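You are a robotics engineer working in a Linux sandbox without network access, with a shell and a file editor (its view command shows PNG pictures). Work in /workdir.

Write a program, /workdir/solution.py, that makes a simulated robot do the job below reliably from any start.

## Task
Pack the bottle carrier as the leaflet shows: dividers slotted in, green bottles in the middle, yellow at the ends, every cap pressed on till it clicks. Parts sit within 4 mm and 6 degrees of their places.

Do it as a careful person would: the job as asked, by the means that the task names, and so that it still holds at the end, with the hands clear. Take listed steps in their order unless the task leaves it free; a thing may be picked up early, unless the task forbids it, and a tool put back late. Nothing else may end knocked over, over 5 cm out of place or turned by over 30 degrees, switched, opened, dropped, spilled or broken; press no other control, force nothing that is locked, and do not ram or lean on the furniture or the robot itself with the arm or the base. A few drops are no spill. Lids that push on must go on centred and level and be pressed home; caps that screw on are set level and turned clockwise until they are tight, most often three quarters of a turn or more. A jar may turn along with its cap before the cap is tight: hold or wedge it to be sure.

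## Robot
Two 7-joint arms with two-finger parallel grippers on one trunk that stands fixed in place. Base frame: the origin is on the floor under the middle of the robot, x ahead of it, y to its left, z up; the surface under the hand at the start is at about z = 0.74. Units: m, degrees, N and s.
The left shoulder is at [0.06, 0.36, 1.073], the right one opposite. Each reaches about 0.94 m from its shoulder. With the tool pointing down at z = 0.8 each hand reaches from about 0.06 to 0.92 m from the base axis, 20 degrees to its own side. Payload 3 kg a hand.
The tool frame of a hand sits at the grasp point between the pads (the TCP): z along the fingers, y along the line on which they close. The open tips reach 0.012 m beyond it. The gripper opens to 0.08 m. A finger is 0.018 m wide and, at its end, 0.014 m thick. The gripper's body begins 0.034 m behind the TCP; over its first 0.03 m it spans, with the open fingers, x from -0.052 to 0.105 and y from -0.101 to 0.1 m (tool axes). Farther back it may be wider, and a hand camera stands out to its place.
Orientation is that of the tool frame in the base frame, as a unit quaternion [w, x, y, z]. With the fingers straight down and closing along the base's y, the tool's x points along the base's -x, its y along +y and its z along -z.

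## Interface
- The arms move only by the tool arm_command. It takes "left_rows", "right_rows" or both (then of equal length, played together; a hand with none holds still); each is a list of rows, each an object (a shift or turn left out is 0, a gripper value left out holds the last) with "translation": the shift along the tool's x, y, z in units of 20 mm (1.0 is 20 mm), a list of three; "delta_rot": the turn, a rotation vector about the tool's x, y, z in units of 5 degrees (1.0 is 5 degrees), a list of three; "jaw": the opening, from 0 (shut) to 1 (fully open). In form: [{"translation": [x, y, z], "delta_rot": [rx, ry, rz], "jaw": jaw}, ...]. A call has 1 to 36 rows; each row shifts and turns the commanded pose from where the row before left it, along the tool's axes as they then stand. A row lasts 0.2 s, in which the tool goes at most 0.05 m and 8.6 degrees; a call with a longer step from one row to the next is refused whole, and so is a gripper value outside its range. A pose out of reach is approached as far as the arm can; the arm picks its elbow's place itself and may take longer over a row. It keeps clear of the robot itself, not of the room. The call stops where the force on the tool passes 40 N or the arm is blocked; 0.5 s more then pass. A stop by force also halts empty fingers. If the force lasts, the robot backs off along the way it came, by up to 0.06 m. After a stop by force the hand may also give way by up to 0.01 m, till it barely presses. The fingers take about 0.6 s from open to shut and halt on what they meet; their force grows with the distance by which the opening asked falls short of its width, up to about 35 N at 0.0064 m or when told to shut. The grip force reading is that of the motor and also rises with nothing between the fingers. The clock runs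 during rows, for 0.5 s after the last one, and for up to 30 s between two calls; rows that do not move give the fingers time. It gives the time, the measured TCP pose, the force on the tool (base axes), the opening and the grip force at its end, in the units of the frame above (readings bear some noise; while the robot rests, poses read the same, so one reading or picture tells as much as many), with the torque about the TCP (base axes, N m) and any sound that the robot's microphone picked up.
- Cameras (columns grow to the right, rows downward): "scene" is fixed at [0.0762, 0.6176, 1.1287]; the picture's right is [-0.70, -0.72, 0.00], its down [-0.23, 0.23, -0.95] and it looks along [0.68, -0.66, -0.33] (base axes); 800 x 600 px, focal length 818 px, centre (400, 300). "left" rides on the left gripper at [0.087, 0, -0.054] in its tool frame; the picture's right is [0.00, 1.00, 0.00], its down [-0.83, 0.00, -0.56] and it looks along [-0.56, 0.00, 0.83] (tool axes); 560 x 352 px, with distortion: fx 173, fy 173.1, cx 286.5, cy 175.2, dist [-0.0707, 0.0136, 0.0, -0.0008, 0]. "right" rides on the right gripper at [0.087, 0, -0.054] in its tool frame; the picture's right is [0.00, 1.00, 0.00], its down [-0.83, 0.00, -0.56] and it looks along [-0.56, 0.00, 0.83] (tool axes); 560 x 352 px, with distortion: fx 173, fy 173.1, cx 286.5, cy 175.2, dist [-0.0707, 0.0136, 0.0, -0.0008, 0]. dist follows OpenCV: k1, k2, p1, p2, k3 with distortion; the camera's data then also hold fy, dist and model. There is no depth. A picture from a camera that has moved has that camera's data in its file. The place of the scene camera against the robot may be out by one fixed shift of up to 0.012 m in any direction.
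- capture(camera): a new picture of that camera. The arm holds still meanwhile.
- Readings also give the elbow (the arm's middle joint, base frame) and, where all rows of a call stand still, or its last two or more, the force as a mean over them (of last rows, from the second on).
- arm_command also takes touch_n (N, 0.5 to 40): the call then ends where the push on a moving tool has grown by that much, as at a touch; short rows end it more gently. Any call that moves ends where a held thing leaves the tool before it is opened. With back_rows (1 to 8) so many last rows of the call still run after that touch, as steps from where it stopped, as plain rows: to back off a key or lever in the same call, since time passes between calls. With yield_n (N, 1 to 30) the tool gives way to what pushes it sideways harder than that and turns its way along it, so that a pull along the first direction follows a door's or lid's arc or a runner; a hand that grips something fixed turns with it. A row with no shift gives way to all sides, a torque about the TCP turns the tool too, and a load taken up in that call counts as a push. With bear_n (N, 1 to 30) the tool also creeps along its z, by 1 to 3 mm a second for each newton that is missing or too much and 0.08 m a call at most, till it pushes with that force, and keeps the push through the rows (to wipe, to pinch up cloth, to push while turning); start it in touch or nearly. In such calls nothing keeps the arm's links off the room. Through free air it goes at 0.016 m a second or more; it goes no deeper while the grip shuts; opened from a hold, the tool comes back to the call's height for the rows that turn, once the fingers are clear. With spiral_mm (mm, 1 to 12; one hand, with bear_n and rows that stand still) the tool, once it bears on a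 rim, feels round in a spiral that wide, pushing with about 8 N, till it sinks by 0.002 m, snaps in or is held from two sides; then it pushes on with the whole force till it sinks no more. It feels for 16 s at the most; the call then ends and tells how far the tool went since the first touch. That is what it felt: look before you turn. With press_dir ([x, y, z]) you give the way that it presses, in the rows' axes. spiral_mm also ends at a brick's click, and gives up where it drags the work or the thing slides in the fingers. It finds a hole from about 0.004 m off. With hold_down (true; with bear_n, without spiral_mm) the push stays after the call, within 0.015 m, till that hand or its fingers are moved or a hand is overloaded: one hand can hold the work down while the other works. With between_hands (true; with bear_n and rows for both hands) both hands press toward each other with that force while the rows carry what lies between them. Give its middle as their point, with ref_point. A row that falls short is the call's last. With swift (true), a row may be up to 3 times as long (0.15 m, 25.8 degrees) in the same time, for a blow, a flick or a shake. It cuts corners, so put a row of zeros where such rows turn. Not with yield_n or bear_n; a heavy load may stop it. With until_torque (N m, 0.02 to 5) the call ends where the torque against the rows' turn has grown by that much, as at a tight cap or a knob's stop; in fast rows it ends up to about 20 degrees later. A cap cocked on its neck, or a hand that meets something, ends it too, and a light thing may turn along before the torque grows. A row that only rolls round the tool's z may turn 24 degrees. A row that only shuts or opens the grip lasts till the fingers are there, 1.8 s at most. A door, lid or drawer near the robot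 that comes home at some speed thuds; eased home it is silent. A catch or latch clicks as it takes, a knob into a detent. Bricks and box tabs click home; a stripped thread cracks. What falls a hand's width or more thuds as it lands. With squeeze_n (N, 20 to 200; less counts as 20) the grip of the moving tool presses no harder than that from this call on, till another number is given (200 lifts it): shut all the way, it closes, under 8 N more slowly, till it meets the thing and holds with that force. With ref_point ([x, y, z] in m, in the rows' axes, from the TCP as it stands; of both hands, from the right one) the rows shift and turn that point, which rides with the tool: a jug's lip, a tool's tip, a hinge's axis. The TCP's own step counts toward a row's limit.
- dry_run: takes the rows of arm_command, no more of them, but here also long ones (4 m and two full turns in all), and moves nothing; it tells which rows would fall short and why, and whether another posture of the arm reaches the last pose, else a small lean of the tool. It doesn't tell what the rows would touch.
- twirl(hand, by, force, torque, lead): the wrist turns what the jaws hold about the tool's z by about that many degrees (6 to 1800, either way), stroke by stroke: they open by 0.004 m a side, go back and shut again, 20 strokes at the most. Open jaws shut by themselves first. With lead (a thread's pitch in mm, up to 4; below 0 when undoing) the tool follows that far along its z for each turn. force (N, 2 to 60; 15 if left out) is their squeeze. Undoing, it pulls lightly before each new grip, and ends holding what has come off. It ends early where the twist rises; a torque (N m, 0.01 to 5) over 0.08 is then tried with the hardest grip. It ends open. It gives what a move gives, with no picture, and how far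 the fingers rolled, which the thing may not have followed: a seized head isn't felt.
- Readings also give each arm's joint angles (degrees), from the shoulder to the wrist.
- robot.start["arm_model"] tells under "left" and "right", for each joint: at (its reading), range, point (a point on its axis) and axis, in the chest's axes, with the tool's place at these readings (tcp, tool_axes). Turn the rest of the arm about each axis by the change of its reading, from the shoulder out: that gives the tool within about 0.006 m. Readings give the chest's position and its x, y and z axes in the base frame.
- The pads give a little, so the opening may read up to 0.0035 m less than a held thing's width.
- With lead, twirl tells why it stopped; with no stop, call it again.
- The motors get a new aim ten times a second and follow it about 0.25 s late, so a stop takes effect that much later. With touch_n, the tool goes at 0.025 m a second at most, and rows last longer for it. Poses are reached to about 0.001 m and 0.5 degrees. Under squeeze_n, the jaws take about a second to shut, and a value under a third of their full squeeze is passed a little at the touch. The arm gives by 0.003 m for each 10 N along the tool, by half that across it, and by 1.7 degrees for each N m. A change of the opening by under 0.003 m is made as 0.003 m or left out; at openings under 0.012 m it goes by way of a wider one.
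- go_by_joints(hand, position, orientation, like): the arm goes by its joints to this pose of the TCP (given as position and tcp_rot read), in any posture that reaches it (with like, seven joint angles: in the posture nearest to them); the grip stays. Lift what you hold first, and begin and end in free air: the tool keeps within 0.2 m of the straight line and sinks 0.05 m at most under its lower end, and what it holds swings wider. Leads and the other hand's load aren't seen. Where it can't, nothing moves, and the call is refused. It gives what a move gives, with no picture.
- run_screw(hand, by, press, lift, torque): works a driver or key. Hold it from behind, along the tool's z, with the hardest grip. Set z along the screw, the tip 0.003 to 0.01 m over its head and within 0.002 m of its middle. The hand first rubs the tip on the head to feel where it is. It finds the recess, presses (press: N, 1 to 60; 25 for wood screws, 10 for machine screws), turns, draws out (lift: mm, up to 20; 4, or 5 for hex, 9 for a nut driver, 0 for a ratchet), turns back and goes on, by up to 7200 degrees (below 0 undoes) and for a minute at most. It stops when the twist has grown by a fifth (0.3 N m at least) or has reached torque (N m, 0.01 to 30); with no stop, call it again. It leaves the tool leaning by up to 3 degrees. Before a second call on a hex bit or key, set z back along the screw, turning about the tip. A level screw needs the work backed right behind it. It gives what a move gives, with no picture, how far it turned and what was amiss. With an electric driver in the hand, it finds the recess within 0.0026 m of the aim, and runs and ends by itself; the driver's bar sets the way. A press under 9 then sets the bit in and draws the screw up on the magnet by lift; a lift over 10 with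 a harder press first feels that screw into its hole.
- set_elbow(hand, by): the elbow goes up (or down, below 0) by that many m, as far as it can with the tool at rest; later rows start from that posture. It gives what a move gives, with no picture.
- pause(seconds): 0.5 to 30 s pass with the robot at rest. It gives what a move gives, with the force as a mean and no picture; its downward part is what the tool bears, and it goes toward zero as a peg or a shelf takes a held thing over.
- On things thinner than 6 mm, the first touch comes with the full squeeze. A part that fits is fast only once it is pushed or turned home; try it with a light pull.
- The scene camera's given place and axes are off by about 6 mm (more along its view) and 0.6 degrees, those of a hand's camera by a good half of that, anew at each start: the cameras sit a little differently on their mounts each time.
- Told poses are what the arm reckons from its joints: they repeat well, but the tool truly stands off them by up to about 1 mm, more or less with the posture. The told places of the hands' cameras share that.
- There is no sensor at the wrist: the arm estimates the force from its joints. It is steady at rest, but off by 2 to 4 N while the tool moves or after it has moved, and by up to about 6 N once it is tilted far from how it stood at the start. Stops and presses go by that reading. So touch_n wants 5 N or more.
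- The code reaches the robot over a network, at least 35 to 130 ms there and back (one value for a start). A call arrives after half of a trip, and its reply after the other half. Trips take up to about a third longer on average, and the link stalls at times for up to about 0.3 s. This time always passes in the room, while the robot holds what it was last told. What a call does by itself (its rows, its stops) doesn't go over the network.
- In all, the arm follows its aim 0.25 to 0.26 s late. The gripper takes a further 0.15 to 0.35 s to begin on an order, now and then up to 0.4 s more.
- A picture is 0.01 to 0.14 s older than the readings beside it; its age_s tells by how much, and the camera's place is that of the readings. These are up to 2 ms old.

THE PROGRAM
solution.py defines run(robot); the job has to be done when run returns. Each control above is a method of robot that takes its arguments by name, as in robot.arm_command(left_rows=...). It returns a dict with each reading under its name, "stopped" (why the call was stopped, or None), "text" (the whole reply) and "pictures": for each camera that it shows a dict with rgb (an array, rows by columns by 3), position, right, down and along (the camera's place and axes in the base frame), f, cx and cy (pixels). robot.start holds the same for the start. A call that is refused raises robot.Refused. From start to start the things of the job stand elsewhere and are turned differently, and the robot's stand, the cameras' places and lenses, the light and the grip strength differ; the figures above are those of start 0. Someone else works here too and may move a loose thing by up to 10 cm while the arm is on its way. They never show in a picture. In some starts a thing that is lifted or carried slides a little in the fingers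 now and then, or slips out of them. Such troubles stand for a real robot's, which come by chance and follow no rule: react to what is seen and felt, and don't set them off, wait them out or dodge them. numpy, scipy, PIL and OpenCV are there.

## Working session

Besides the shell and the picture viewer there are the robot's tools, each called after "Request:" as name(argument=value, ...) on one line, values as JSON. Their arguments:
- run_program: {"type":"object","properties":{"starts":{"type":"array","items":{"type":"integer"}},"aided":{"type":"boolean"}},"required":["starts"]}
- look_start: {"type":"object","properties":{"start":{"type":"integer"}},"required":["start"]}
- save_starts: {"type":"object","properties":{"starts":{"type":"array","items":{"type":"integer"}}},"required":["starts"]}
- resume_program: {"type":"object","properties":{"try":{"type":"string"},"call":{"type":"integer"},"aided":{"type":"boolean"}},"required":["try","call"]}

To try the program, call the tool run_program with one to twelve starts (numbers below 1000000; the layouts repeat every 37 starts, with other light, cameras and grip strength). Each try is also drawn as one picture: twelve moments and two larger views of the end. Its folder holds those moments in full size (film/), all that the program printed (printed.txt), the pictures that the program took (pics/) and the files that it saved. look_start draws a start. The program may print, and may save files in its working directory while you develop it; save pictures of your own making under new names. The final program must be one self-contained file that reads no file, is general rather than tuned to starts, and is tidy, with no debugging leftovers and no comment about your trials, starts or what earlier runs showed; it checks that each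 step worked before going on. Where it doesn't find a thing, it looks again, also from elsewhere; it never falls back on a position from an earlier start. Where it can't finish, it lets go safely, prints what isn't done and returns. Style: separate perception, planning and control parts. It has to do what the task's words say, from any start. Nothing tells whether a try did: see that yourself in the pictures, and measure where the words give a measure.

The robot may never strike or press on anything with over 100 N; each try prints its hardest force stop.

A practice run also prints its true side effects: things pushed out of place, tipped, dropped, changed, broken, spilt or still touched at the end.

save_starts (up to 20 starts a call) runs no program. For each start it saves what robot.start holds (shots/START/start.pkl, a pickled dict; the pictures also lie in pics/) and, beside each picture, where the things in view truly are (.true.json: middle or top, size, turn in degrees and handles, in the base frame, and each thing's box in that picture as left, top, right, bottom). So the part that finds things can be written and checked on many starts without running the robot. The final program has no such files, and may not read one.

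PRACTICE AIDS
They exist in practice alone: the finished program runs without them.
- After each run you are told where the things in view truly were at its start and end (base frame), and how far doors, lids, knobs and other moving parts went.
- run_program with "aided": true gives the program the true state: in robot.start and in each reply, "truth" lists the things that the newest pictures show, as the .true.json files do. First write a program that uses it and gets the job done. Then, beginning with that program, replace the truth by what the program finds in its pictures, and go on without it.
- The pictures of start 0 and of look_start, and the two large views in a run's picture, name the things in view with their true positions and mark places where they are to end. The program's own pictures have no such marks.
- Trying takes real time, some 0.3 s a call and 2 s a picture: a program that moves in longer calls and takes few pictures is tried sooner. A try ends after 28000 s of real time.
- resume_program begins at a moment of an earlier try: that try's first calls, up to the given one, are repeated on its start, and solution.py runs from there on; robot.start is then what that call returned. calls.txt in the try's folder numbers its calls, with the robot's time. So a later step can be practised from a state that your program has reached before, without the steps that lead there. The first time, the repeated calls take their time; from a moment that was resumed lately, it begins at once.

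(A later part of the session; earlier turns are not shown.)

```bash
cd /workdir && cat src/30_planning.py
```

```text
# ======================================================================================
# Planning
# ======================================================================================

SHOULDER_AT = np.array([0.06, 0.36, 1.073])
ARM_LENGTH, WRIST_OFFSET, TOOL_LENGTH = 0.713, 0.088, 0.207
CLEAR_HEIGHT = 0.905           # above everything that stands on the table
MARGIN = 0.005
GRIP_HEIGHT = {"cap": 0.016, "carrier": 0.055, **dict.fromkeys(DIVIDERS, 0.050), **dict.fromkeys(BOTTLES, 0.137)}
TIPPING_LEANS = {"cap": (45, -23), **dict.fromkeys(BOTTLES, (45,))}
TIPPING_ANGLE = {"cap": 70, **dict.fromkeys(BOTTLES, 90)}      # a cap falls the rest of the way
COST_OF_MOVING = {"cap": 1.0, **dict.fromkeys(BOTTLES, 2.0)}
HOME_RADIUS = 0.038

# One way to put a hand somewhere; blockers are the loose things that have to be moved first.
Option = namedtuple("Option", "cost side tool blockers")
NO_OPTION = Option(np.inf, 0, None, frozenset())


def cheapest(options):
    return min(options, key=lambda option: option.cost, default=NO_OPTION)


def wrist_centre(side, at):
    """The yaw of a downward tool at which the last joint is in the middle of its range."""
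    return np.degrees(np.arctan2(at[1] - side * SHOULDER_AT[1], at[0] - SHOULDER_AT[0])) - 45 * side


def toward_shoulder(side, point):
    return SHOULDER_AT * [1, side, 1] - point


def wrist_at(side, tool):
    """Where the wrist's joints meet: behind the tool, and set off toward the shoulder."""
    forward = tool.axes[:, 2]
    behind = tool.at - TOOL_LENGTH * forward
    back = toward_shoulder(side, behind)
    return behind + WRIST_OFFSET * unit(back - (back @ forward) * forward)


def strain(side, *tools):
    """How awkward the worst of these poses is for an arm (side 1 is left); infinite if it is out of reach."""
    worst = 0.0
    for tool in tools:
        spare = ARM_LENGTH - np.linalg.norm(toward_shoulder(side, wrist_at(side, tool)))
        twist = abs(wrap(tool.yaw - wrist_centre(side, tool.at)))
        across = -side * tool.at[1]
        if not 0.006 < spare < 0.5 or twist > 150 or across > 0.25:
            return np.inf
        worst = max(worst, 0.4 * ramp(spare, 0.04, 0.0) + 0.2 * (twist / 150) ** 4 + 0.2 * ramp(across, -0.1, 0.25))
    return worst


def rest_pose(side):
    return Pose.hand((0.42, 0.42 * side, 1.15), 0)


def within_reach(side, tool):
    """The pose, drawn toward the arm's shoulder as far as is needed to reach it with ease."""
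    inward = unit(toward_shoulder(side, tool.at) * [1, 1, 0])
    poses = [tool.shifted(*(length * inward)) for length in np.arange(0.0, 0.3, 0.01)]
    return next((pose for pose in poses if strain(side, pose) < 0.5), poses[-1])


def drawn_in(side, tool):
    """The pose, drawn toward the arm's shoulder to where the wrist can turn freely."""
    inward = toward_shoulder(side, tool.at) * [1, 1, 0]
    return tool.shifted(*(unit(inward) * max(np.linalg.norm(inward) - 0.5, 0.0)))


def side_viewpoint(side, divider):
    """Where the free hand sees a held divider nearly face-on, keeping clear of the hand that holds it."""
    own_way, normal = unit(np.array([-1.0, side, 0.0])), divider.pose.axes[:, 0] * [1, 1, 0]
    way = unit(normal * np.sign(normal @ own_way) + 0.6 * own_way)
    return Pose.hand(divider.middle + 0.18 * way + 0.085 * UP, np.degrees(np.arctan2(-way[1], -way[0])), -30)


def end_viewpoint(cap):
    """Where a hand sees one end of a lying cap."""
    yaw = wrap(cap.pose.yaw, 0, 180)
    return Pose.hand(cap.footing.at - 0.08 * turn(z=yaw)[:, 0], yaw).at_height(CLEAR_HEIGHT + 0.02)


def box_points(x, y, z, spacing=0.012):
    """A lattice through a box, given as the ranges along its axes."""
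    ticks = [np.linspace(low, high, int(np.ceil((high - low) / spacing)) + 1) for low, high in (x, y, z)]
    return np.stack(np.meshgrid(*ticks), axis=-1).reshape(-1, 3)


@lru_cache
def hand_points(opening):
    """Points on the fingers and on the underside, back and edges of the gripper's body, in the tool's frame."""
    fingers = [(x, side * (opening / 2 + depth), z) for side in (-1, 1) for x in (-0.009, 0.0, 0.009)
               for z, thickness in ((0.012, 0.014), (0.002, 0.015), (-0.01, 0.018), (-0.022, 0.026))
               for depth in (0.0, thickness / 2, thickness)]
    body = [box_points(x, y, (z, z)) for z in (-0.034, -0.07)
            for x, y in (((-0.052, 0.036), (-0.101, 0.101)), ((0.048, 0.105), (-0.036, 0.036)))]
    return np.concatenate([fingers, *body, box_points((-0.052, -0.052), (-0.101, 0.101), (-0.094, -0.046))])


def wrist_points(side, tool):
    """Points round the links behind the gripper, which come down low when the tool leans far."""
    wrist = wrist_at(side, tool)
    centres = [*tool.world(np.outer((-0.11, -0.16, -0.21, -0.26), UP)),
               *(wrist + np.outer((0.0, 0.07, 0.14), unit(toward_shoulder(side, wrist))))]
    ball = 0.062 * unit(box_points((-1, 1), (-1, 1), (-1, 1), 0.5))
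    return np.concatenate([centre + ball for centre in centres])


def thing_points(thing):
    """Points on the upright faces of a box, or round the foot of a round thing."""
    if thing.kind not in BOXES:
        return thing.pose.world([turn(z=angle)[:, 0] * PROFILES[thing.kind][1][0] for angle in range(0, 360, 30)])
    x, y, height = BOXES[thing.kind]
    points = box_points((-x, x), (-y, y), (0.01, 0.01))
    return thing.pose.world(points[np.isclose(np.abs(points[:, :2]), (x, y)).any(axis=1)])


def swept(points, shift):
    steps = np.linspace(0, 1, int(np.linalg.norm(shift) / 0.012) + 2)
    return (points + steps[:, None, None] * shift).reshape(-1, 3)


def gaps(points, things):
    """The least distance from the points to each thing that is near them."""
    low, high = points.min(axis=0), points.max(axis=0)
    found = {}
    for thing in things:
        middle, reach = thing.middle, thing.radius + 0.02
        if (middle > low - reach).all() and (middle < high + reach).all():
            near = points[(np.abs(points - middle) < reach).all(axis=1)]
            if len(near):
                found[thing] = thing.gap(near).min()
    return found


def hindrance(points, things, movable):
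    """The things in the way of the points, and a cost: small for a tight fit, infinite if they cannot be moved."""
    near = gaps(points, things)
    blockers = frozenset(thing for thing, gap in near.items() if gap < MARGIN)
    if not blockers <= set(movable):
        return frozenset(), np.inf
    return blockers, 0.4 * ramp(min((gap for gap in near.values() if gap >= MARGIN), default=1.0), 0.016, MARGIN)


def clearing_cost(blockers):
    return sum(COST_OF_MOVING[thing.kind] for thing in blockers)


def carry_height(tool, load=None):
    """Height of the TCP at which the hand and what it holds pass over everything."""
    below = 0.008 - (hand_points(FULL_OPENING) @ tool.axes[2]).min()
    if load:
        held = load.moved_to(tool * load.pose)
        below = max(below, tool.at[2] - held.footing.at[2])
    return CLEAR_HEIGHT + below


def grip_width(thing, tool):
    """How wide the thing is between the pads."""
    if thing.kind in BOXES:
        return CARRIER_WALL if thing.kind == "carrier" else DIVIDER_THICKNESS
    return round(2 * float(np.interp(thing.pose.local(tool.at)[2], *PROFILES[thing.kind])), 4)


def opening_to_pick(thing, tool):
    """The fingers need more room round a lying thing that they take at a slant."""
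    width, slant = grip_width(thing, tool), abs(tool.axes[:, 1] @ thing.pose.axes[:, 2])
    return round(min(width + (0.011 if width <= DIVIDER_THICKNESS else 0.018) + 0.03 * slant, FULL_OPENING), 3)


def opening_to_release(width):
    return max(width + 0.008, 0.014)


def grips(kind, tipped=STANDING, sliding=False):
    """The tool poses that hold a thing of this kind, against its footing, each with a cost."""
    height = BOTTLE_RADIUS if tipped and kind in BOTTLES else GRIP_HEIGHT[kind]
    if kind == "carrier":
        x, y = CARRIER_HALF - CARRIER_WALL / 2
        spots = [(sx * x, sy * CELL_PITCH / 2, 90) for sx, sy in product((-1, 1), repeat=2)]
        spots += [(sx * CELL_PITCH / 2, sy * y, 0) for sx, sy in product((-1, 1), repeat=2)]
        return [(0.2 * (yaw == 0), Pose.hand((x, y, height), yaw + flip)) for x, y, yaw in spots for flip in (0, 180)]
    if kind in DIVIDERS:
        offsets = (0.0, 0.02, 0.035) if kind == "long" or sliding else (0.018, 0.032)
        return [(6 * abs(y) + abs(lean) / 20, Pose.hand((0, y, height), yaw, lean))
                for lean in (0, 12, -12, 24) for y in np.union1d(offsets, np.negative(offsets)) for yaw in (90, -90)]
    if tipped == LYING:
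        offsets = (0.0, 0.02, -0.04) if kind in BOTTLES else (0.0,)
        return [(5 * abs(x) + abs(slant) / 50 + lean / 30, Pose.hand((x, 0, height), yaw + slant, lean))
                for x, slant, yaw, lean in product(offsets, (0, 20, -20, 35, -35), (0, 180), (0, 15, 30))]
    return [(abs(lean) / 30, Pose.hand((0, 0, height), yaw, lean))
            for lean in (0, -8, 10, 20, 30) for yaw in range(0, 360, 15)]


def pick_options(thing, obstacles, movable, shift=None):
    """The ways to grip a thing and then lift it or, with a shift, slide it over the table."""
    for cost, grip in grips(thing.kind, thing.tipped, shift is not None):
        tool = thing.footing * grip
        if shift is None:
            later = tool.at_height(carry_height(tool, thing.moved_to(tool.inverse() * thing.pose)))
        else:
            later = tool.shifted(*shift)
        strains = {side: strain(side, tool, later) for side in (1, -1)}
        if min(strains.values()) < np.inf:
            points = tool.world(hand_points(opening_to_pick(thing, tool)))
            blockers, tight = hindrance(points if shift is None else swept(points, shift), obstacles, movable)
            cost += tight + clearing_cost(blockers)
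            yield from (Option(cost + extra, side, tool, blockers) for side, extra in strains.items()
                        if cost + extra < np.inf)


def put_options(side, load, place, obstacles, movable=()):
    """The tool poses that bring a held thing to a place, turned about the vertical in any way that will do."""
    hand = hand_points(opening_to_release(grip_width(load, Pose(np.zeros(3)))))
    middle = Pose(load.moved_to(place).middle)
    for yaw in range(0, 360, 180 if load.kind in DIVIDERS else 15):
        tool = middle * Pose.flat(0, 0, yaw, 0) * middle.inverse() * place * load.pose.inverse()
        cost = strain(side, tool, tool.at_height(carry_height(tool, load)))
        if cost < np.inf:
            blockers, tight = hindrance(tool.world(hand), obstacles, movable)
            yield Option(cost + tight + clearing_cost(blockers), side, tool, blockers)


def put_option(side, load, place, obstacles, movable=()):
    return cheapest(put_options(side, load, place, obstacles, movable))


def as_gripped(tool, thing):
    """How a thing lies in the tool's frame once the jaws have centred it and turned it to the pads."""
    spin = wrap(tool.yaw + 90 * (thing.kind in DIVIDERS) - thing.pose.yaw, 0, 180)
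    axes = turn(z=spin) @ thing.pose.axes
    pose = tool.inverse() * Pose(thing.middle - axes @ UP * thing.height / 2, axes)
    return thing.moved_to(Pose(pose.at * [1, 0, 1], pose.axes))


def tool_for(place, load, like):
    """The tool pose that brings a held thing to a place, turned as much like another as its shape allows."""
    spin = (like * load.pose).yaw - place.yaw
    return place * Pose.flat(0, 0, 180 * round(spin / 180) if load.kind in DIVIDERS else spin, 0) * load.pose.inverse()


def seat_obstacles(scene, seat):
    """What the hand must miss at a seat; the fingers may enter the carrier and pass the part's own bottle."""
    place = scene.seated(seat).pose
    packed = [thing for thing in scene.packed if thing.kind not in DIVIDERS and distance(thing.pose, place) > 0.01]
    return [*scene.loose, *packed]


def failures_like(scene, pick):
    return sum(failed.side == pick.side and distance(failed.tool, pick.tool) < 0.015
               and np.linalg.norm(turn_between(failed.tool.axes, pick.tool.axes)) < 25 for failed in scene.failed_picks)


def ranked_picks(scene, things):
    """All ways to pick up one of the things, as (pick, thing), best first; those like a failed one cost more."""
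    picks = [(pick._replace(cost=pick.cost + 0.5 * failures_like(scene, pick)), thing) for thing in things
             for pick in pick_options(thing, scene.things(thing, scene.rack), scene.loose)]
    return sorted(picks, key=lambda pair: pair[0].cost)


def plan_transfer(scene, things, seats):
    """Choose a thing, a grip and a seat that the same arm can serve; gives (pick, thing, seat) or None."""
    best, best_cost = None, np.inf
    for pick, thing in ranked_picks(scene, things)[:60]:
        if pick.cost >= best_cost or best and pick.cost > best[0].cost + 0.15 and best_cost < pick.cost + 0.9:
            break
        load = as_gripped(pick.tool, thing)
        for seat in sorted(seats, key=lambda seat: -pick.side * scene.seated(seat).pose.at[1]):
            put = put_option(pick.side, load, scene.seated(seat).pose, seat_obstacles(scene, seat), scene.loose)
            if put.cost < np.inf:
                if pick.cost + put.cost < best_cost:
                    best = pick._replace(blockers=(pick.blockers | put.blockers) - {thing}), thing, seat
                    best_cost = pick.cost + put.cost
                break
    return best


def plan_clearing(scene, things):
    """Which of these things, or of those in their way, to move first; gives (pick, thing) or None."""
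    for _ in range(4):
        best = next(iter(ranked_picks(scene, things)), None)
        if best is None or not best[0].blockers:
            return best
        things = best[0].blockers
    return None


def plan_parking(scene, side, tool, load, reserved):
    """A free spot for a held thing, well away from the reserved things; for a fallen one, with room to stand it up."""
    home, held = scene.carrier.moved_to(scene.homes["carrier"]), load.moved_to(tool * load.pose)
    spots = home.pose.at + box_points((-0.29, 0.01), (-0.36, 0.36), (0.01, 0.01), 0.02)
    reach = held.radius if held.tipped else BOTTLE_RADIUS
    room = np.min([*(thing.gap(spots) - 0.11 for thing in (home, scene.carrier, scene.rack, *reserved)),
                   *(thing.gap(spots) - reach - 0.038 for thing in scene.loose)], axis=0)
    costs = np.linalg.norm(spots[:, :2] - tool.xy, axis=1) + 20 * np.maximum(-room, 0)
    best = NO_OPTION
    for spot in spots[np.argsort(costs)[:450:3] if held.tipped else np.argsort(costs)[:150]]:
        place = Pose.flat(*spot[:2]) * rest_frame(load.kind, held.tipped)
        puts = [put for put in put_options(side, load, place, scene.things()) if put.cost < 0.6]
        if held.tipped:
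            puts = [put._replace(cost=min(plan_tipping(scene, load.moved_to(put.tool * load.pose)).cost, 99))
                    for put in (puts if held.tipped == LYING else puts[:1])]
        best = cheapest([best, *puts])
        if best.cost < 0.6:
            break
    return best


# ---- Standing up what has fallen over --------------------------------------------------------

def tipping_path(thing, tool, steps):
    """Tool poses that tip a gripped thing up over its rim, which stays on the table; the tool leans the other way."""
    axis = -np.sign(tool.axes[2, 0]) * tool.axes[:, 1]
    rim = Pose(thing.footing.at + np.cross(axis, UP) * (thing.height / 2 if thing.tipped == LYING else thing.half_width))
    return [Pose(rim.at + 0.0015 * UP, turn(*(angle * axis))) * rim.inverse() * tool
            for angle in np.linspace(0, TIPPING_ANGLE[thing.kind], steps + 1)]


def tipping_grips(thing):
    """Far leaning tool poses that hold a fallen thing near the end that is to come up."""
    lying = thing.tipped == LYING
    at = (lying * (GRIP_HEIGHT[thing.kind] - thing.height / 2), 0, max(thing.half_width, 0.0185))
    return [thing.footing * Pose.hand(at, yaw, lean) for lean in TIPPING_LEANS[thing.kind]
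            for yaw in ([180 * (lean < 0)] if lying else range(0, 360, 30))]


def plan_tipping(scene, thing):
    """The best grip with which a fallen thing can be tipped up where it lies, the wrist keeping to its own side."""
    options = []
    for tool, side in product(tipping_grips(thing), (1, -1)):
        path = tipping_path(thing, tool, 4)
        cost = strain(side, *path, *(pose.at_height(carry_height(pose)) for pose in path[::4]))
        if cost == np.inf or any(side * wrist_at(side, pose)[1] < 0 for pose in path):
            continue
        wrist = np.concatenate([wrist_points(side, pose) for pose in path])
        if wrist[:, 2].min() > TABLE + 0.025:
            hand = [pose.world(hand_points(opening_to_pick(thing, tool))) for pose in path]
            upright = thing_points(thing.moved_to(path[-1] * tool.inverse() * thing.pose))
            blockers, tight = hindrance(np.concatenate([wrist, upright, *hand]), scene.things(thing), scene.loose)
            pick = Option(cost + tight + clearing_cost(blockers), side, tool, blockers)
            options.append(pick._replace(cost=pick.cost + 2 * failures_like(scene, pick)))
    return cheapest(options)


# ---- Sliding the rack and the carrier ------------------------------------------------------

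# The handle is what the hand grips: the carrier itself, or a divider in the rack.
Slide = namedtuple("Slide", "cost shift handle pick blockers")
NO_SLIDE = Slide(np.inf, None, None, None, frozenset())


def slide_option(bodies, handles, shift, obstacles, movable):
    if not shift.any():
        return Slide(0.0, shift, None, None, frozenset())
    blockers, tight = hindrance(swept(np.concatenate([thing_points(body) for body in bodies]), shift),
                                obstacles, movable)
    if tight == np.inf:
        return NO_SLIDE
    options = [Slide(0.2 + tight + pick.cost + clearing_cost(blockers - pick.blockers), shift, handle, pick,
                     blockers | pick.blockers)
               for handle in handles for pick in pick_options(handle, obstacles, movable, shift)]
    return min(options, key=lambda slide: slide.cost, default=NO_SLIDE)


def choose_slide(shifts, outlook, slide_by):
    """The best slide. outlook(shift) gives the cost and the blockers of the work that follows it."""
    best = NO_SLIDE
    for (cost, blockers), shift in sorted(((outlook(shift), shift) for shift in shifts),
                                          key=lambda pair: pair[0][0] + clearing_cost(pair[0][1])):
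        if cost + clearing_cost(blockers) >= best.cost:
            break
        slide = slide_by(shift)
        total = cost + slide.cost + clearing_cost(blockers - slide.blockers)
        if total < best.cost:
            best = slide._replace(cost=total, blockers=slide.blockers | blockers)
    return best


def shift_grid(x, y, spacing):
    """Shifts on a grid through zero that covers both ranges."""
    ticks = [spacing * np.arange(np.floor(low / spacing), np.ceil(high / spacing) + 1) for low, high in (x, y)]
    return [np.array([dx, dy, 0.0]) for dx, dy in product(*ticks)]


def rack_shifts(rack, low, high):
    """The rack follows a divider only across that divider's face, as its slots are open at the ends."""
    return [shift[0] * rack.pose.axes[:, 0] for shift in shift_grid((low, high), (0, 0), 0.01)]


def summed(options):
    """Cost and blockers of several options together; a blocker has to be moved only once."""
    cost = sum(option.cost - clearing_cost(option.blockers) for option in options) / max(len(options), 1)
    return cost, frozenset().union(*(option.blockers for option in options))


def plan_rack_pull(scene):
    """Where to slide the rack so that each of its dividers can be taken; the carrier will make way."""
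    def outlook(shift):
        cost, blockers = summed([cheapest(pick_options(divider.moved_to(divider.pose.shifted(*shift)),
                                                       scene.loose, scene.loose)) for divider in scene.racked])
        return 2 * cost + 6 * np.linalg.norm(shift), blockers

    shorts = [divider for divider in scene.racked if divider.kind == "short"]
    return choose_slide(rack_shifts(scene.rack, -0.2, 0.0), outlook,
                        lambda shift: slide_option([scene.rack, *scene.racked], shorts, shift, scene.loose, scene.loose))


def plan_rack_return(scene):
    """Where to slide the rack so that it is near its home and its last divider can still be taken."""
    def outlook(shift):
        away = distance(scene.rack.pose.shifted(*shift), scene.homes["rack"])
        cost, blockers = summed([cheapest(pick_options(divider.moved_to(divider.pose.shifted(*shift)),
                                                       scene.loose, scene.loose)) for divider in scene.racked])
        return cost + 3 * away + (20 + 100 * away) * (away > HOME_RADIUS), blockers

    return choose_slide(rack_shifts(scene.rack, 0.0, 0.2), outlook, lambda shift: slide_option(
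        [scene.rack, *scene.racked], scene.racked, shift, [scene.carrier, *scene.loose], scene.loose))


def slide_carrier_by(scene, shift):
    return slide_option([scene.carrier], [scene.carrier], shift, [scene.rack, *scene.racked, *scene.loose], scene.loose)


def plan_work_spot(scene, rack_shift):
    """Where to slide the carrier so that the rack has room and the dividers can be put in."""
    rack_path = swept(np.concatenate([thing_points(thing) for thing in (scene.rack, *scene.racked)]), rack_shift)

    def outlook(shift):
        carrier = scene.carrier.moved_to(scene.carrier.pose.shifted(*shift))
        if carrier.gap(rack_path).min() < (0.012 if rack_shift.any() else 0.0):
            return np.inf, frozenset()
        side = 1 if carrier.pose.at[1] > 0 else -1
        loads = {kind: Thing(kind, min(grips(kind), key=lambda grip: grip[0])[1].inverse()) for kind in DIVIDERS}
        cost, blockers = summed([put_option(side, loads[seat.kind], carrier.pose * seat.place, scene.loose, scene.loose)
                                 for seat in scene.open_seats(*DIVIDERS)])
        return cost + 3 * np.linalg.norm(shift), blockers

    return choose_slide(shift_grid((-0.22, 0.0), (-0.08, 0.08), 0.02), outlook, partial(slide_carrier_by, scene))


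def hemmed_in(scene, carrier_pose):
    """The caps that could no longer be picked up once the carrier stands packed at this pose."""
    carrier = Thing("carrier", carrier_pose)
    full = [carrier, *(Thing(seat.kind, carrier_pose * seat.place) for seat in scene.seats if seat.kind in BOTTLES)]
    caps = [thing for thing in scene.loose if thing.kind == "cap"]
    return frozenset(cap for cap in caps if carrier.gap(cap.middle) < 0.075 and (
        carrier.gap(cap.middle) < 0.05 or not any(pick.cost < 1 for pick in pick_options(cap, full, ()))))


def plan_packing_spot(scene):
    """Where to slide the carrier for the bottles and caps: near its home, in reach, and clear of the caps."""
    home = scene.homes["carrier"]

    @lru_cache
    def stuck(cap):
        return not any(pick_options(cap, scene.things(cap, scene.rack), scene.loose))

    def outlook(shift):
        pose = scene.carrier.pose.shifted(*shift)
        away = distance(pose, home)
        cells = [Pose.hand(pose.world([0.026, y, 0]), 0).at_height(1.04) for y in (-0.078, -0.026, 0.026, 0.078)]
        reach = [strain(side, cell) for side, half in ((-1, cells[:2]), (1, cells[2:])) for cell in half]
        caps = hemmed_in(scene, pose)
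        cost = min(max(reach), 3.0) + (4 + 10 * away) * (away > HOME_RADIUS)
        return np.inf if any(map(stuck, caps)) else cost, caps

    back = (home.at - scene.carrier.pose.at) * [1, 1, 0]
    shifts = [np.zeros(3), *(back + extra for extra in shift_grid((-0.072, 0.018), (-0.036, 0.036), 0.018))]
    return choose_slide(shifts, outlook, partial(slide_carrier_by, scene))
```

```bash
cd /workdir && cat src/40_control.py
```

```text
# ======================================================================================
# Control
# ======================================================================================

TRAVEL_STEP, SLOW_STEP, LAST_STEP, TURN_STEP = 0.04, 0.015, 0.004, 8.0       # per row
ROWS_PER_CALL = 36
GENTLE, FIRM = 7.0, 30.0                                                     # pushes in N
SOFT_SQUEEZE, FULL_SQUEEZE = 20, 200
SHOULDER_TURN_EMPTY, SHOULDER_TURN_LOADED = 65, 130                          # from which on it is unwound


class Arm:
    """Moves one arm, and keeps track of the pose that its rows have commanded and of what it holds."""

    def __init__(self, robot, name):
        self.robot, self.name = robot, name
        self.side = 1 if name == "left" else -1
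        self.reply = robot.start
        self.aim = self.pose
        self.posture = self.reading("joint angles")
        self.load = None       # the held thing, with its pose in the tool's frame
        self.width = 0.0       # of what the fingers were last shut on
        self.clicks = 0
        self.camera = Camera(robot.start["pictures"][name])

    def reading(self, what):
        return self.reply[f"{self.name}_{what}"]

    @property
    def pose(self):
        axes = Rotation.from_quat(np.roll(self.reading("tcp_rot"), -1)).as_matrix()
        return Pose(np.array(self.reading("position")), axes)

    @property
    def opening(self):
        return self.reading("gripper_width")

    @property
    def held(self):
        """The load, with its pose in the base frame."""
        return self.load.moved_to(self.pose * self.load.pose)

    def view_of(self, picture):
        return View(self.camera, picture, self.reading("position"), self.opening)

    def look(self):
        return self.view_of(self.robot.capture(camera=self.name)["pictures"][self.name])

    def _path(self, start, end, step):
        """Poses from start to end; the turn about the vertical goes the way that the wrist allows."""
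        first, last = (wrap(pose.yaw, wrist_centre(self.side, pose.at)) for pose in (start, end))
        rest = turn(z=-first) @ start.axes
        lean = turn_between(rest, turn(z=-last) @ end.axes)
        length = np.linalg.norm(end.at - start.at)
        angle = abs(last - first) + np.linalg.norm(lean)
        count = max(1, int(np.ceil(max(length / step, angle / TURN_STEP) - 1e-6)))
        shares = np.linspace(0, 1, count + 1)[1:]
        if length / count > 2 * LAST_STEP:
            shares = np.insert(shares, -1, 1 - LAST_STEP / length)
        return [Pose(start.at + s * (end.at - start.at), turn(z=first + s * (last - first)) @ rest @ turn(*(s * lean)))
                for s in shares]

    def _order(self, control, **arguments):
        """Call a control and keep the reckoned aim near the readings; False if the arm did not get to it."""
        try:
            self.reply = control(**arguments)
        except self.robot.Refused as refusal:
            self.aim = self.pose
            raise Setback(f"a move of the {self.name} arm was refused: {refusal}") from refusal
        self.clicks += any(sound in str(self.reply.get("heard")) for sound in ("snap", "click"))
        pose = self.pose
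        miss, twist = pose.at - self.aim.at, turn_between(self.aim.axes, pose.axes)
        pressing = np.linalg.norm(self.reading("ft_force")) >= GENTLE
        arrived = (not self.reply["stopped"] and "out of reach" not in self.reply["text"]
                   and (pressing or np.linalg.norm(miss) < 0.015))
        if not arrived:
            self.aim = pose
        elif not pressing:
            self.aim = Pose(self.aim.at + 0.4 * miss, self.aim.axes @ turn(*(0.4 * twist)))
        if self.load and (self.opening < self.width / 3 or "left the tool" in self.reply["text"]):
            kind, self.load = self.load.kind, None
            raise Setback(f"the {NAMES[kind]} slipped out of the {self.name} hand")
        return arrived

    def _send(self, rows, **options):
        return self._order(self.robot.arm_command, **{f"{self.name}_rows": rows}, **options)

    def _rows(self, poses):
        return [{"translation": (start.local(end.at) / 0.02).tolist(),
                 "delta_rot": (turn_between(start.axes, end.axes) / 5).tolist()}
                for start, end in zip([self.aim, *poses], poses)]

    def can_reach(self, *goals):
        return "short" not in self.robot.dry_run(**{f"{self.name}_rows": self._rows(goals)})["text"]

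    def try_move(self, *goals, step=TRAVEL_STEP, opening=None, **options):
        """Go through the goals in straight lines; False if stopped on the way."""
        poses = []
        for goal in goals:
            poses += self._path(poses[-1] if poses else self.aim, goal, step)
        for first in range(0, len(poses), ROWS_PER_CALL):
            stretch = poses[first:first + ROWS_PER_CALL]
            rows, self.aim = self._rows(stretch), stretch[-1]
            if opening is not None:
                rows[0]["jaw"] = opening / FULL_OPENING
            if not self._send(rows, **options):
                return False
        return True

    def move(self, *goals, tries=1, **options):
        """As try_move, but it has to work; further tries are for an arm that has only fallen short."""
        for _ in range(tries):
            if self.try_move(*goals, **options):
                return
            if self.reply["stopped"]:
                break
        raise Setback(f"the {self.name} arm was stopped: {self.reply['stopped'] or 'out of reach'}")

    def rise(self):
        """Go straight up till the hand and its load pass over everything."""
        height = carry_height(self.aim, self.load)
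        if self.aim.at[2] < height - 0.003:
            self.move(self.aim.at_height(height), step=SLOW_STEP, tries=12)

    def unwind(self):
        """The shoulder winds up toward its end stop as the arm works; at the rest pose it is turned back."""
        self.move(rest_pose(self.side), tries=4)
        self._order(self.robot.go_by_joints, hand=self.name, position=self.reading("position"),
                    orientation=self.reading("tcp_rot"), like=self.posture)

    def travel(self, goal, opening=None):
        """Go up, across, and down to the goal, feeling for a touch on the way down."""
        self.rise()
        above = goal.at_height(max(goal.at[2], carry_height(goal, self.load)))
        direct = strain(self.side, *self._path(self.aim, above, TRAVEL_STEP)) < np.inf
        detour = [] if direct else [drawn_in(self.side, pose) for pose in (self.aim, above)]
        arrived = self.try_move(*detour, above, opening=opening)
        if self.reply["stopped"]:
            raise Setback(f"the {self.name} arm was stopped: {self.reply['stopped']}")
        wound = abs(self.reading("joint angles")[0]) > (SHOULDER_TURN_LOADED if self.load else SHOULDER_TURN_EMPTY)
        if wound or not arrived:
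            self.unwind()
            self.move(above, opening=opening)
        if goal.at[2] < above.at[2] - 0.001:
            self.lower(goal)

    def lower(self, goal):
        self.move(goal, step=SLOW_STEP, touch_n=GENTLE + 1)

    def settle(self, goal, tolerance=0.0003):
        """Come down on the goal in short steps, again and again until the reading agrees sideways."""
        bias = np.zeros(3)
        for _ in range(4):
            self.move(goal.shifted(*(bias + 0.005 * UP)), goal.shifted(*bias), step=0.005)
            miss = (goal.at - self.pose.at) * [1, 1, 0]
            if np.linalg.norm(miss) < tolerance:
                break
            bias = 0.4 * miss

    def push(self, goal, force, beyond=0.008):
        """Go down to and past the goal until the push has grown to this force; gives the height left above it."""
        self.try_move(goal.shifted(z=-beyond), step=LAST_STEP if force < FIRM else LAST_STEP / 2, touch_n=force)
        return self.pose.at[2] - goal.at[2]

    def set_opening(self, opening, **options):
        return self._send([{"jaw": opening / FULL_OPENING}], **options)

    def grip(self, thing):
        """Shut the fingers, softly while they centre the thing; open them again if they do not meet it."""
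        self.width = grip_width(thing, self.pose)
        self.set_opening(0.0, squeeze_n=SOFT_SQUEEZE)
        if not (self.set_opening(0.0, squeeze_n=FULL_SQUEEZE) and -0.002 < self.opening - self.width < 0.007):
            self.set_opening(opening_to_pick(thing, self.pose))
            raise Setback(f"the {self.name} hand did not get hold of the {NAMES[thing.kind]}")

    def shut_empty(self):
        self.set_opening(0.0)
        if self.opening > 0.005:
            self.set_opening(FULL_OPENING)
            raise Setback(f"something stayed between the fingers of the {self.name} hand")

    def release(self):
        self.load = None
        self.set_opening(opening_to_release(self.width))
        self.rise()

    def let_down(self):
        """Lower the load where it is until something bears it, and let go."""
        self.try_move(self.aim.at_height(TABLE), step=SLOW_STEP, touch_n=GENTLE)
        self.release()
```

```bash
cd /workdir && cat src/50_job.py; cat dev_tail.py; cat build.sh
```

```text
# ======================================================================================
# The job
# ======================================================================================

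PATIENCE = 45          # steps in a row that may add nothing to the carrier; a setback counts as five
HOVER = 0.042          # of the TCP over a cap or a neck when its place is measured
# Viewpoints of the left hand (x, y, z, yaw); those of the right hand are their mirror images.
VIEWPOINTS = ((0.68, 0.03, 1.02, 0), (0.74, 0.20, 1.03, 0), (0.70, 0.40, 1.03, 0), (0.42, 0.33, 1.05, 0))
MORE_VIEWPOINTS = ((0.52, 0.10, 1.00, 0), (0.72, 0.14, 0.98, -90), (0.76, 0.32, 0.98, -70), (0.56, 0.36, 0.98, 40))
# Where to aim, in mm beside the place that is seen, each time a part has not gone in.
INSERT_OFFSETS = ((0, 0), (0, 0), (1.5, 0), (-1.5, 0), (0, 2), (0, -2))
CAP_OFFSETS = ((0, 0), (1.2, 0), (-1.2, 0), (0.6, 1.1), (0.6, -1.1), (-0.6, 1.1), (-0.6, -1.1), (2.4, 0), (-2.4, 0))


class Job:
    def __init__(self, robot):
        self.arms = {arm.side: arm for arm in (Arm(robot, "left"), Arm(robot, "right"))}
        self.scene = Scene()
        self.calibrated = self.surveyed = self.inspected = False
        self.rack_pulled = self.rack_returned = self.carrier_returned = False
        self.second_try = None         # the seat that a held part is brought to once more after a setback

    # ---- Looking

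    def rest(self, arm):
        if np.linalg.norm(arm.aim.at - rest_pose(arm.side).at) > 0.02:
            arm.travel(rest_pose(arm.side))

    def use(self, side):
        """The arm of this side, with the other one out of its way."""
        self.rest(self.arms[-side])
        return self.arms[side]

    def look_from(self, side, pose):
        arm = self.use(side)
        arm.travel(within_reach(side, pose))
        return arm.look()

    def look_round(self, viewpoints, sides=(1, -1)):
        return [self.look_from(side, Pose.hand((x, side * y, z), side * yaw))
                for side in sides for x, y, z, yaw in viewpoints]

    def look_at_carrier(self, side, height):
        """Two views from above, at right angles to each other."""
        return [self.look_from(side, Pose.hand(self.scene.carrier.pose.at + offset, yaw).at_height(height))
                for offset, yaw in (((0.06, 0, 0), 0), ((0, -0.02 * side, 0), -90 * side))]

    def look_from_aside(self, arm):
        """What the other hand sees of this hand's load and of the carrier."""
        other = self.arms[-arm.side]
        other.travel(side_viewpoint(other.side, arm.held), FULL_OPENING)
        return other.look()

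    def calibrate(self):
        carrier = self.scene.carrier
        views = [arm.look() for arm in self.arms.values()]
        if search_carrier(views)[1] < 0.2:
            views += self.look_round(VIEWPOINTS[:2])
        carrier.pose = search_carrier(views)[0]
        for side, arm in self.arms.items():
            views = self.look_at_carrier(side, 0.965)
            carrier.pose = search_carrier(views)[0]
            carrier.pose, fit = calibrate_hand_camera(arm.camera, views + self.look_round(VIEWPOINTS, [side]), carrier)
            if fit.support < 0.8:
                arm.camera.mount = MOUNT
                raise Setback("the carrier was not seen clearly")
        self.calibrated = True

    def survey(self):
        """Find everything anew. The work goes on without a part that stays unseen, for as long as it can."""
        scene = self.scene
        views = self.look_round(VIEWPOINTS)
        missing = read_scene(scene, views)
        if missing:
            missing = read_scene(scene, views + self.look_round(MORE_VIEWPOINTS))
        if {"carrier", "rack"} & set(missing):
            raise Setback("not found: " + ", ".join(NAMES[kind] for kind in missing))
        scene.homes = scene.homes or {"carrier": scene.carrier.pose, "rack": scene.rack.pose}
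        self.surveyed = True

    def find_carrier_again(self, arm):
        """Look for the carrier from further away; the work cannot go on as planned if it has moved much."""
        scene, before = self.scene, self.scene.carrier.pose
        views = [self.look_from(arm.side, Pose.hand(before.at + offset, 0).at_height(1.08))
                 for offset in ((0.08, 0, 0), (0.04, 0.14 * arm.side, 0))]
        if not find_carrier(scene, views) or distance(before, scene.carrier.pose) > 0.008:
            raise Setback("the carrier is not where it was")

    def follow_carrier(self, arm, view):
        """Correct the carrier's pose, from this view if it bears out what is known."""
        scene, back = self.scene, arm.aim
        pose = carrier_in(scene, [view], [arm.held] if arm.load else [])
        if pose and distance(pose, scene.carrier.pose) < 0.004:
            scene.carrier.pose = pose
        else:
            self.find_carrier_again(arm)
            arm.travel(back)

    def check_load(self, arm, view, doubted):
        """Correct how the load lies in the hand."""
        if arm.load.kind in DIVIDERS:
            pose = measure_from_aside(self.scene, self.look_from_aside(arm), arm.held, arm.pose, doubted)
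        else:
            pose = measure_held(view, arm.held, arm.pose, doubted)
        if pose:
            arm.load.pose = arm.pose.inverse() * pose

    def inspect(self):
        """Make sure that the carrier stands packed, with a cap over every cell."""
        scene = self.scene
        views = self.look_at_carrier(1 if scene.carrier.pose.at[1] > 0 else -1, 1.04)
        if not find_carrier(scene, views):
            raise Setback("the carrier is not where it was")
        for seat in scene.seats:
            if seat.kind == "cap" and not seen_in_seat(scene, seat, views):
                seat.filled = False
        if scene.open_seats():
            raise Setback("a cap is not seen on its bottle")
        self.inspected = True

    # ---- Taking, putting down and sliding

    def come_over(self, pick, thing):
        """Bring the open fingers over a thing and check from close by where it is; gives the corrected pick."""
        scene, arm = self.scene, self.use(pick.side)
        grip = thing.pose.inverse() * pick.tool
        scene.failed_picks.append(pick)
        views = []
        if thing.kind in DIVIDERS:
            views.append(self.look_from(arm.side, Pose.hand(thing.pose.at, wrap(thing.pose.yaw, 0, 180))
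                                        .at_height(CLEAR_HEIGHT + 0.02)))
        arm.travel(pick.tool.at_height(carry_height(pick.tool)), opening_to_pick(thing, pick.tool))
        views.append(arm.look())
        found = track_carrier(scene, views) if thing is scene.carrier else locate(scene, thing, views)
        if found and thing.kind == "cap":
            arm.lower((thing.pose * grip).at_height(TABLE + CAP_HEIGHT + HOVER))
            found = locate(scene, thing, [arm.look()])
        if not found:
            raise Setback(f"the {NAMES[thing.kind]} is not where it was")
        return pick._replace(tool=thing.pose * grip)

    def get_hold(self, pick, thing):
        arm = self.arms[pick.side]
        arm.lower(pick.tool)
        arm.grip(thing)
        self.scene.failed_picks.pop()
        return arm

    def take(self, pick, thing):
        arm = self.get_hold(self.come_over(pick, thing), thing)
        arm.load = as_gripped(arm.pose, thing)
        self.scene.remove(thing)
        arm.rise()
        return arm

    def put_down(self, arm, reserved=()):
        """Put the load on a free spot of the table, or a divider back into the rack."""
        scene, kind = self.scene, arm.load.kind
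        if kind in DIVIDERS:
            put = put_option(arm.side, arm.load, scene.racked[-1].pose, scene.loose)
        else:
            put = plan_parking(scene, arm.side, arm.pose, arm.load, reserved)
        if put.tool is None:
            raise Setback(f"there is no free spot for the {NAMES[kind]}")
        self.use(arm.side).travel(put.tool.shifted(z=RACK_HEIGHT))
        if arm.push(put.tool, GENTLE) > 0.012:
            raise Setback(f"something is in the way of the {NAMES[kind]}")
        thing = arm.load.moved_to(put.tool * arm.load.pose)
        arm.release()
        if kind not in DIVIDERS:
            scene.loose.append(thing)
            if not locate(scene, thing, [arm.look()]):
                raise Setback(f"the {NAMES[kind]} is not where it was put")

    def clear_away(self, things, reserved=()):
        """Move one of these things, or one that is in their way, to a free spot."""
        plan = plan_clearing(self.scene, things)
        if plan is None:
            raise Setback("a part cannot be gripped where it is")
        pick, thing = plan
        self.second_try = None
        self.put_down(self.take(pick, thing), [*reserved, *things, thing])

    def stand_up(self, thing):
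        """Tip a fallen thing up, after making room or bringing it to a better spot if need be."""
        if (thing.kind, thing.tipped) == ("cap", LYING):
            find_open_end(thing, self.look_from(1 if thing.pose.at[1] > 0 else -1, end_viewpoint(thing)))
        pick = plan_tipping(self.scene, thing)
        if pick.cost > 3:
            return self.clear_away([thing])
        if pick.blockers:
            return self.clear_away(pick.blockers, [thing, thing.moved_to(Pose(wrist_at(pick.side, pick.tool)))])
        arm, pick = self.arms[pick.side], self.come_over(pick, thing)
        path = tipping_path(thing, pick.tool, 18)
        if not arm.can_reach(*path):
            raise Setback(f"the {arm.name} arm cannot tip the {NAMES[thing.kind]} up")
        self.get_hold(pick, thing)
        if not arm.try_move(*path, touch_n=2 * GENTLE):
            reached = np.argmin([np.linalg.norm(pose.at - arm.pose.at) for pose in path])
            arm.try_move(*path[reached::-1])
        elif thing.kind in BOTTLES:
            arm.push(path[-1], GENTLE)
        self.surveyed = False
        arm.release()

    def slide(self, slide, body):
        """Carry out a slide of the carrier or the rack; False if something had to be cleared away first."""
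        scene = self.scene
        if slide.blockers:
            self.clear_away(slide.blockers, [body.moved_to(body.pose.shifted(*slide.shift))])
            return False
        if slide.handle is None:
            return True
        arm = self.get_hold(self.come_over(slide.pick, slide.handle), slide.handle)
        start = arm.pose.at
        arm.try_move(arm.aim.shifted(*slide.shift), step=SLOW_STEP, touch_n=2 * GENTLE)
        moved = body.pose.shifted(*((arm.pose.at - start) * [1, 1, 0]))
        arm.release()
        if body is scene.carrier:
            body.pose = moved
            self.follow_carrier(arm, arm.look())
        else:
            scene.move_rack(moved)
        if np.linalg.norm(arm.pose.xy - (start + slide.shift)[:2]) > 0.01:
            raise Setback(f"the {NAMES[body.kind]} did not slide all the way")
        return True

    # ---- Putting parts in

    def insert(self, arm, seat, tool):
        """Lower a divider into its slots or a bottle into its cell; False if it does not go in."""
        depth, board = CARRIER_HEIGHT - CARRIER_FLOOR, seat.kind in DIVIDERS
        for tries, offset in enumerate(INSERT_OFFSETS):
            arm.travel(tool.shifted(z=depth + 0.05) if board else tool.at_height(carry_height(tool, arm.load)))
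            view = arm.look()
            self.follow_carrier(arm, view)
            self.check_load(arm, view, doubted=tries > 0)
            tool = tool_for(self.scene.seated(seat).pose.nudged((*offset, 0, 0, 0, 0)), arm.load, tool)
            if not arm.try_move(tool.at_height(arm.aim.at[2]), tool.shifted(z=depth + 0.01), touch_n=GENTLE):
                continue
            arm.settle(tool.shifted(z=depth + 0.004), 0.0004 if board else 0.001)
            left = arm.push(tool, GENTLE)
            if 0.003 < left < 0.02:
                left = arm.push(tool, 2 * GENTLE)
            if left < 0.007:
                seat.filled = True
                arm.release()
                return True
        return False

    def put_cap_on(self, arm, seat, tool):
        """Set a cap on its neck, let go, and press it home; False if it does not go over the neck."""
        clicks = arm.clicks
        for tries, offset in enumerate(CAP_OFFSETS):
            bottle = Thing("green", self.scene.seated(seat).pose.at_height(TABLE + CARRIER_FLOOR))
            arm.travel(tool_for(Pose(bottle.pose.world(UP * BOTTLE_HEIGHT)), arm.load, tool)
                       .at_height(TABLE + CARRIER_FLOOR + BOTTLE_HEIGHT + HOVER))
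            view = arm.look()
            self.check_load(arm, view, doubted=tries > 0)
            mouth = locate_neck(view, bottle, [arm.held])
            if mouth is None:
                self.find_carrier_again(arm)
                continue
            tool = tool_for(Pose(mouth), arm.load, tool).nudged((*offset, 0, 0, 0, 0))
            arm.settle(tool.shifted(z=0.003))
            home = tool.shifted(z=-CAP_OVERLAP)
            left = arm.push(home, GENTLE)
            if 0.004 < left < 0.012:
                left = arm.push(home, 2 * GENTLE)
            if left < -0.004:
                raise Setback("the cap has met no bottle")
            if left < 0.005:
                seat.filled, seat.clicked = True, arm.clicks > clicks
                arm.release()
                self.press_home(arm, seat, mouth)
                return True
        return False

    def press_home(self, arm, seat, place):
        """Press on the top of a cap with the shut fingertips till it clicks."""
        cap = self.scene.seated(seat)
        tool = Pose.hand((*place[:2], cap.pose.at[2] + CAP_HEIGHT + FINGERTIP), arm.aim.yaw)
        clicks = arm.clicks
        arm.shut_empty()
        for force in (FIRM, FIRM + 5):
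            arm.travel(tool.shifted(z=0.006))
            left = arm.push(tool, force, 0.026)
            seat.clicked |= arm.clicks > clicks
            arm.rise()
            if left < -0.004:
                seat.filled = seat.clicked = False
                raise Setback("a cap is not on its bottle")
            if seat.clicked:
                return
        raise Setback("a cap does not click")

    def deliver(self, arm, seat):
        kind = arm.load.kind
        put = put_option(arm.side, arm.load, self.scene.seated(seat).pose, seat_obstacles(self.scene, seat))
        if put.tool is None or not (self.put_cap_on if kind == "cap" else self.insert)(arm, seat, put.tool):
            raise Setback(f"the {NAMES[kind]} does not go to its place")

    def transfer(self, things, seats):
        plan = plan_transfer(self.scene, things, seats)
        if plan is None:
            return self.clear_away(things)
        pick, thing, seat = plan
        if pick.blockers:
            return self.clear_away(pick.blockers, [thing])
        self.second_try = seat
        self.deliver(self.take(pick, thing), seat)

    # ---- The order of the work

    def divider_step(self, seat):
        """The rack is pulled within reach if need be, and pushed back before its last divider is taken."""
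        scene = self.scene
        if not self.rack_pulled:
            pull = plan_rack_pull(scene)
            if pull.shift is None:
                raise Setback("the dividers are out of reach")
            making_way = plan_work_spot(scene, pull.shift)
            if making_way.handle:
                self.slide(making_way, scene.carrier)
            else:
                self.rack_pulled = self.slide(pull, scene.rack)
        elif len(scene.racked) == 1 and not self.rack_returned:
            self.rack_returned = self.slide(plan_rack_return(scene), scene.rack)
        else:
            self.transfer(scene.racked[-1:], [seat])

    def part_step(self, kind):
        """The bottles or caps that stand go in first; those that have fallen over are stood up after them."""
        things = [thing for thing in self.scene.loose if thing.kind == kind]
        standing = [thing for thing in things if not thing.tipped]
        if not things:
            raise Setback(f"not found: {NAMES[kind]}")
        if standing:
            self.transfer(standing, self.scene.open_seats(kind))
        else:
            self.stand_up(things[0])

    def step(self):
        """Do the next thing that is due."""
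        scene = self.scene
        seat = next(iter(scene.open_seats()), None)
        unclicked = next((seat for seat in scene.seats if not seat.done), None)
        holder = next((arm for arm in self.arms.values() if arm.load), None)
        if not self.calibrated:
            self.calibrate()
        elif holder and self.second_try:
            seat, self.second_try = self.second_try, None
            self.deliver(holder, seat)
        elif holder:
            self.put_down(holder)
        elif not self.surveyed:
            self.survey()
        elif seat and seat.kind in DIVIDERS:
            self.divider_step(seat)
        elif not self.carrier_returned:
            self.carrier_returned = self.slide(plan_packing_spot(scene), scene.carrier)
        elif seat:
            self.part_step(seat.kind)
        elif unclicked:
            place = scene.seated(unclicked).pose.at
            self.press_home(self.use(1 if place[1] > 0 else -1), unclicked, place)
        else:
            self.inspect()

    def work(self):
        best, patience = 0, PATIENCE
        while not self.inspected and patience > 0:
            try:
                self.step()
                patience -= 1
            except Setback as setback:
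                print(f"Looking again: {setback}.")
                self.surveyed = False
                patience -= 5
            done = sum(seat.done for seat in self.scene.seats)
            if done > best:
                best, patience = done, PATIENCE

    def finish(self):
        """Let go of whatever is held, take the hands away, and tell how the job stands."""
        for arm in self.arms.values():
            with suppress(Setback):
                if arm.load:
                    self.put_down(arm)
            with suppress(Setback):
                if arm.load:
                    arm.let_down()
                self.rest(arm)
        left = Counter(NAMES[seat.kind] for seat in self.scene.seats if not seat.done)
        if left:
            print("Not done: " + ", ".join(f"{count} x {name}" for name, count in left.items()) + ".")
        else:
            print("The carrier is packed." if self.inspected else "Not done: the last check of the packed carrier.")


def run(robot):
    job = Job(robot)
    try:
        job.work()
    finally:
        job.finish()


# ---------------- dev only
import pickle, traceback
np.set_printoptions(precision=1,suppress=True,linewidth=200)
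LOG=[]; STATE={'truth':None,'prev':None,'n':0}
LF=open('log.txt','w')
def log(*a): print(*a,file=LF,flush=True)
def both(*a): print(*a); log(*a)
def tpose(x): return np.array(x['centre'])
def _look(self):
    g=self.robot.capture(camera=self.name); T=g.get('truth'); STATE['n']+=1
    p=g['pictures'][self.name]
    LOG.append((self.name,p,self.reading('position'),self.opening,(self.camera.mount.at,self.camera.mount.axes),self.camera.cast,T,
                (self.load.kind,self.load.pose.at,self.load.pose.axes) if self.load else None))
    line=f'  look {len(LOG)-1} call {STATE["n"]} {self.name} {self.pose.at*1e3} yaw {self.pose.yaw:.0f} j {self.reading("joint angles")[0]:.0f}'
    if T:
        held=None
        if self.load:
            h=self.held; held=min(range(len(T)),key=lambda i:np.linalg.norm(tpose(T[i])-h.middle)); x=T[held]
            if np.linalg.norm(tpose(x)-h.middle)<0.03: line+=f' held[{held}] true-believed {(tpose(x)-h.middle)@self.pose.axes*1e3} tilt {x["tilt"]} ({h.pose.tilt:.1f})'
            else: held=None
        P=STATE['truth']
        if P and len(P)==len(T):
            for i,(a,b) in enumerate(zip(P,T)):
                d=np.linalg.norm(tpose(a)-tpose(b))
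                if i!=held and a['name']==b['name'] and d>0.0035: line+=f'\n      moved [{i}] {b["name"]} {tpose(a)*1e3}->{tpose(b)*1e3} tilt {b["tilt"]} yaw {b["yaw"]}'
        STATE['truth']=T
    log(line)
    return self.view_of(p)
Arm.look=_look
_send0=Arm._send
def _send(self,rows,**o):
    STATE['n']+=1
    try: return _send0(self,rows,**o)
    finally:
        r=self.reply
        ex=[l for l in r['text'].split('\n') if not any(l.startswith(k) for k in ('t:','left_','right_','chest','left joint','right joint','truth'))]
        if r['stopped'] or r.get('heard') or 'out of reach' in r['text']:
            log(f'    call {STATE["n"]} t={r["t"]} {self.name} {o} at {self.pose.at*1e3} F {np.array(self.reading("ft_force"))} w {self.opening} {str(ex).split('; the commanded')[0].replace('the force on the tool changed by as much as was asked','touch')[:200]} {r.get('heard') or ''}')
Arm._send=_send
_grip=Arm.grip
def _g(self,kind):
    try: return _grip(self,kind)
    finally: log(f'    grip {kind.kind} w {self.opening} at {self.pose.at*1e3} F {self.reading("gripper_force")}')
Arm.grip=_g
def near_truth(th):
    T=STATE['truth']
    if not T: return ''
    x=min(T,key=lambda x:np.linalg.norm(tpose(x)-th.middle)); d=tpose(x)-th.middle
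    return f'true-est {d*1e3} dyaw {wrap(x["yaw"]+90-th.pose.yaw,0,180):.1f}' if np.linalg.norm(d)<0.03 else ''
_refine=refine
def refine(*a,**k):
    r=_refine(*a,**k); STATE['fit']=r[1]; return r
def fitinfo(): f=STATE['fit']; return f'sup {f.support:.2f} n {f.count} weak {f.weakest:.2f} v {f.values}'
def trace(name,info):
    f=globals()[name]
    def g(*a,**k):
        r=f(*a,**k); log('   ',name,info(r,*a,**k)); return r
    globals()[name]=g
trace('locate',lambda r,s,t,v:f'{t.kind} {r} {fitinfo()} {near_truth(t)}')
trace('carrier_in',lambda r,s,*a,**k:f'{fitinfo()} '+(f'{r.xy*1e3} {r.yaw:.1f}' if r else 'None'))
trace('locate_neck',lambda r,v,b,f:f'{fitinfo()} '+(near_truth(b.moved_to(Pose(r-UP*BOTTLE_HEIGHT))) if r is not None else 'None'))
def moved(h,r,t): return f'change(tool) {(r.at-h.pose.at)@t.axes*1e3} turn {turn_between(h.pose.axes,r.axes)} '+near_truth(h.moved_to(r)) if r is not None else 'None'
trace('measure_held',lambda r,v,h,t,*o:f'{h.kind} {fitinfo()} '+moved(h,r,t))
trace('measure_from_aside',lambda r,s,v,h,t,d:moved(h,r,t))
trace('seen_in_seat',lambda r,s,seat,v:f'{desc(seat)} {r} {fitinfo()}')
trace('read_scene',lambda r,s,v:f'missing {r} carrier {s.carrier.pose.xy*1e3} rack {s.rack.pose.xy*1e3} {s.rack.pose.yaw:.1f} '+' '.join(desc(t) for t in s.loose))
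trace('plan_parking',lambda r,*a:desc(r) if r.tool else None)
trace('calibrate_hand_camera',lambda r,*a:f'{r[1].support:.2f} {r[1].values}')
def desc(x):
    if isinstance(x,Thing): return f'{x.kind}{x.footing.xy*1e3}'+(f'<{x.tipped} yaw {x.pose.yaw:.0f}>' if x.tipped else '')
    if isinstance(x,Arm): return x.name
    if isinstance(x,Seat): return f'seat:{x.kind}{x.place.xy*1e3}'
    if isinstance(x,Option): return f'opt({x.cost:.1f},{x.side},yaw {x.tool.yaw:.0f},lean {180-x.tool.tilt:.0f})'
    if isinstance(x,Slide): return f'slide({x.cost:.1f},{None if x.shift is None else x.shift*1e3},{[desc(b) for b in x.blockers]})'
    if isinstance(x,(list,frozenset,tuple)): return str([desc(b) for b in x])
    if isinstance(x,Pose): return f'yaw {x.yaw:.0f} lean {180-x.tilt:.0f}'
    return str(x)
def step_trace(name):
    f=getattr(Job,name)
    def g(self,*a,**k):
        log(f'{name} [call {STATE["n"]}]',*map(desc,a))
        try: return f(self,*a,**k)
        except Setback as e:
            if not getattr(e,'told',0): e.told=1; both(f'!! call {STATE["n"]} look {len(LOG)-1} in {name}: {e}')
            raise
    setattr(Job,name,g)
for n in ('calibrate','survey','take','clear_away','put_down','slide','insert','put_cap_on','press_home','inspect','deliver','stand_up'): step_trace(n)
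_push=Arm.push
def _p(self,goal,force,*a):
    r=_push(self,goal,force,*a); log(f'    push {force} left {r*1e3:.1f} side {(self.pose.at-goal.at)[:2]*1e3}'); return r
Arm.push=_p
PATIENCE=25
def run(robot):
    job=Job(robot)
    try:
        try: job.work()
        finally: job.finish()
    except Exception: both(traceback.format_exc())
    finally:
        both('calls',STATE['n'],'looks',len(LOG)); pickle.dump(LOG,open('log.pkl','wb'))
_foe=find_open_end
def find_open_end(c,v):
    y=c.pose.yaw; _foe(c,v); log('    find_open_end',round(y),'->',round(c.pose.yaw),[(x['yaw'],x['tilt']) for x in STATE['truth'] or [] if np.linalg.norm(tpose(x)-c.middle)<0.02])
_unw=Arm.unwind
def _u(self):
    j=self.reading('joint angles')[0]; STATE['n']+=1; _unw(self); log(f'    unwind {self.name} {j} -> {self.reading("joint angles")} load {bool(self.load)} {self.reply["stopped"]}')
Arm.unwind=_u
#!/bin/sh
cd /workdir; cat src/*.py "$@" > solution.py
```

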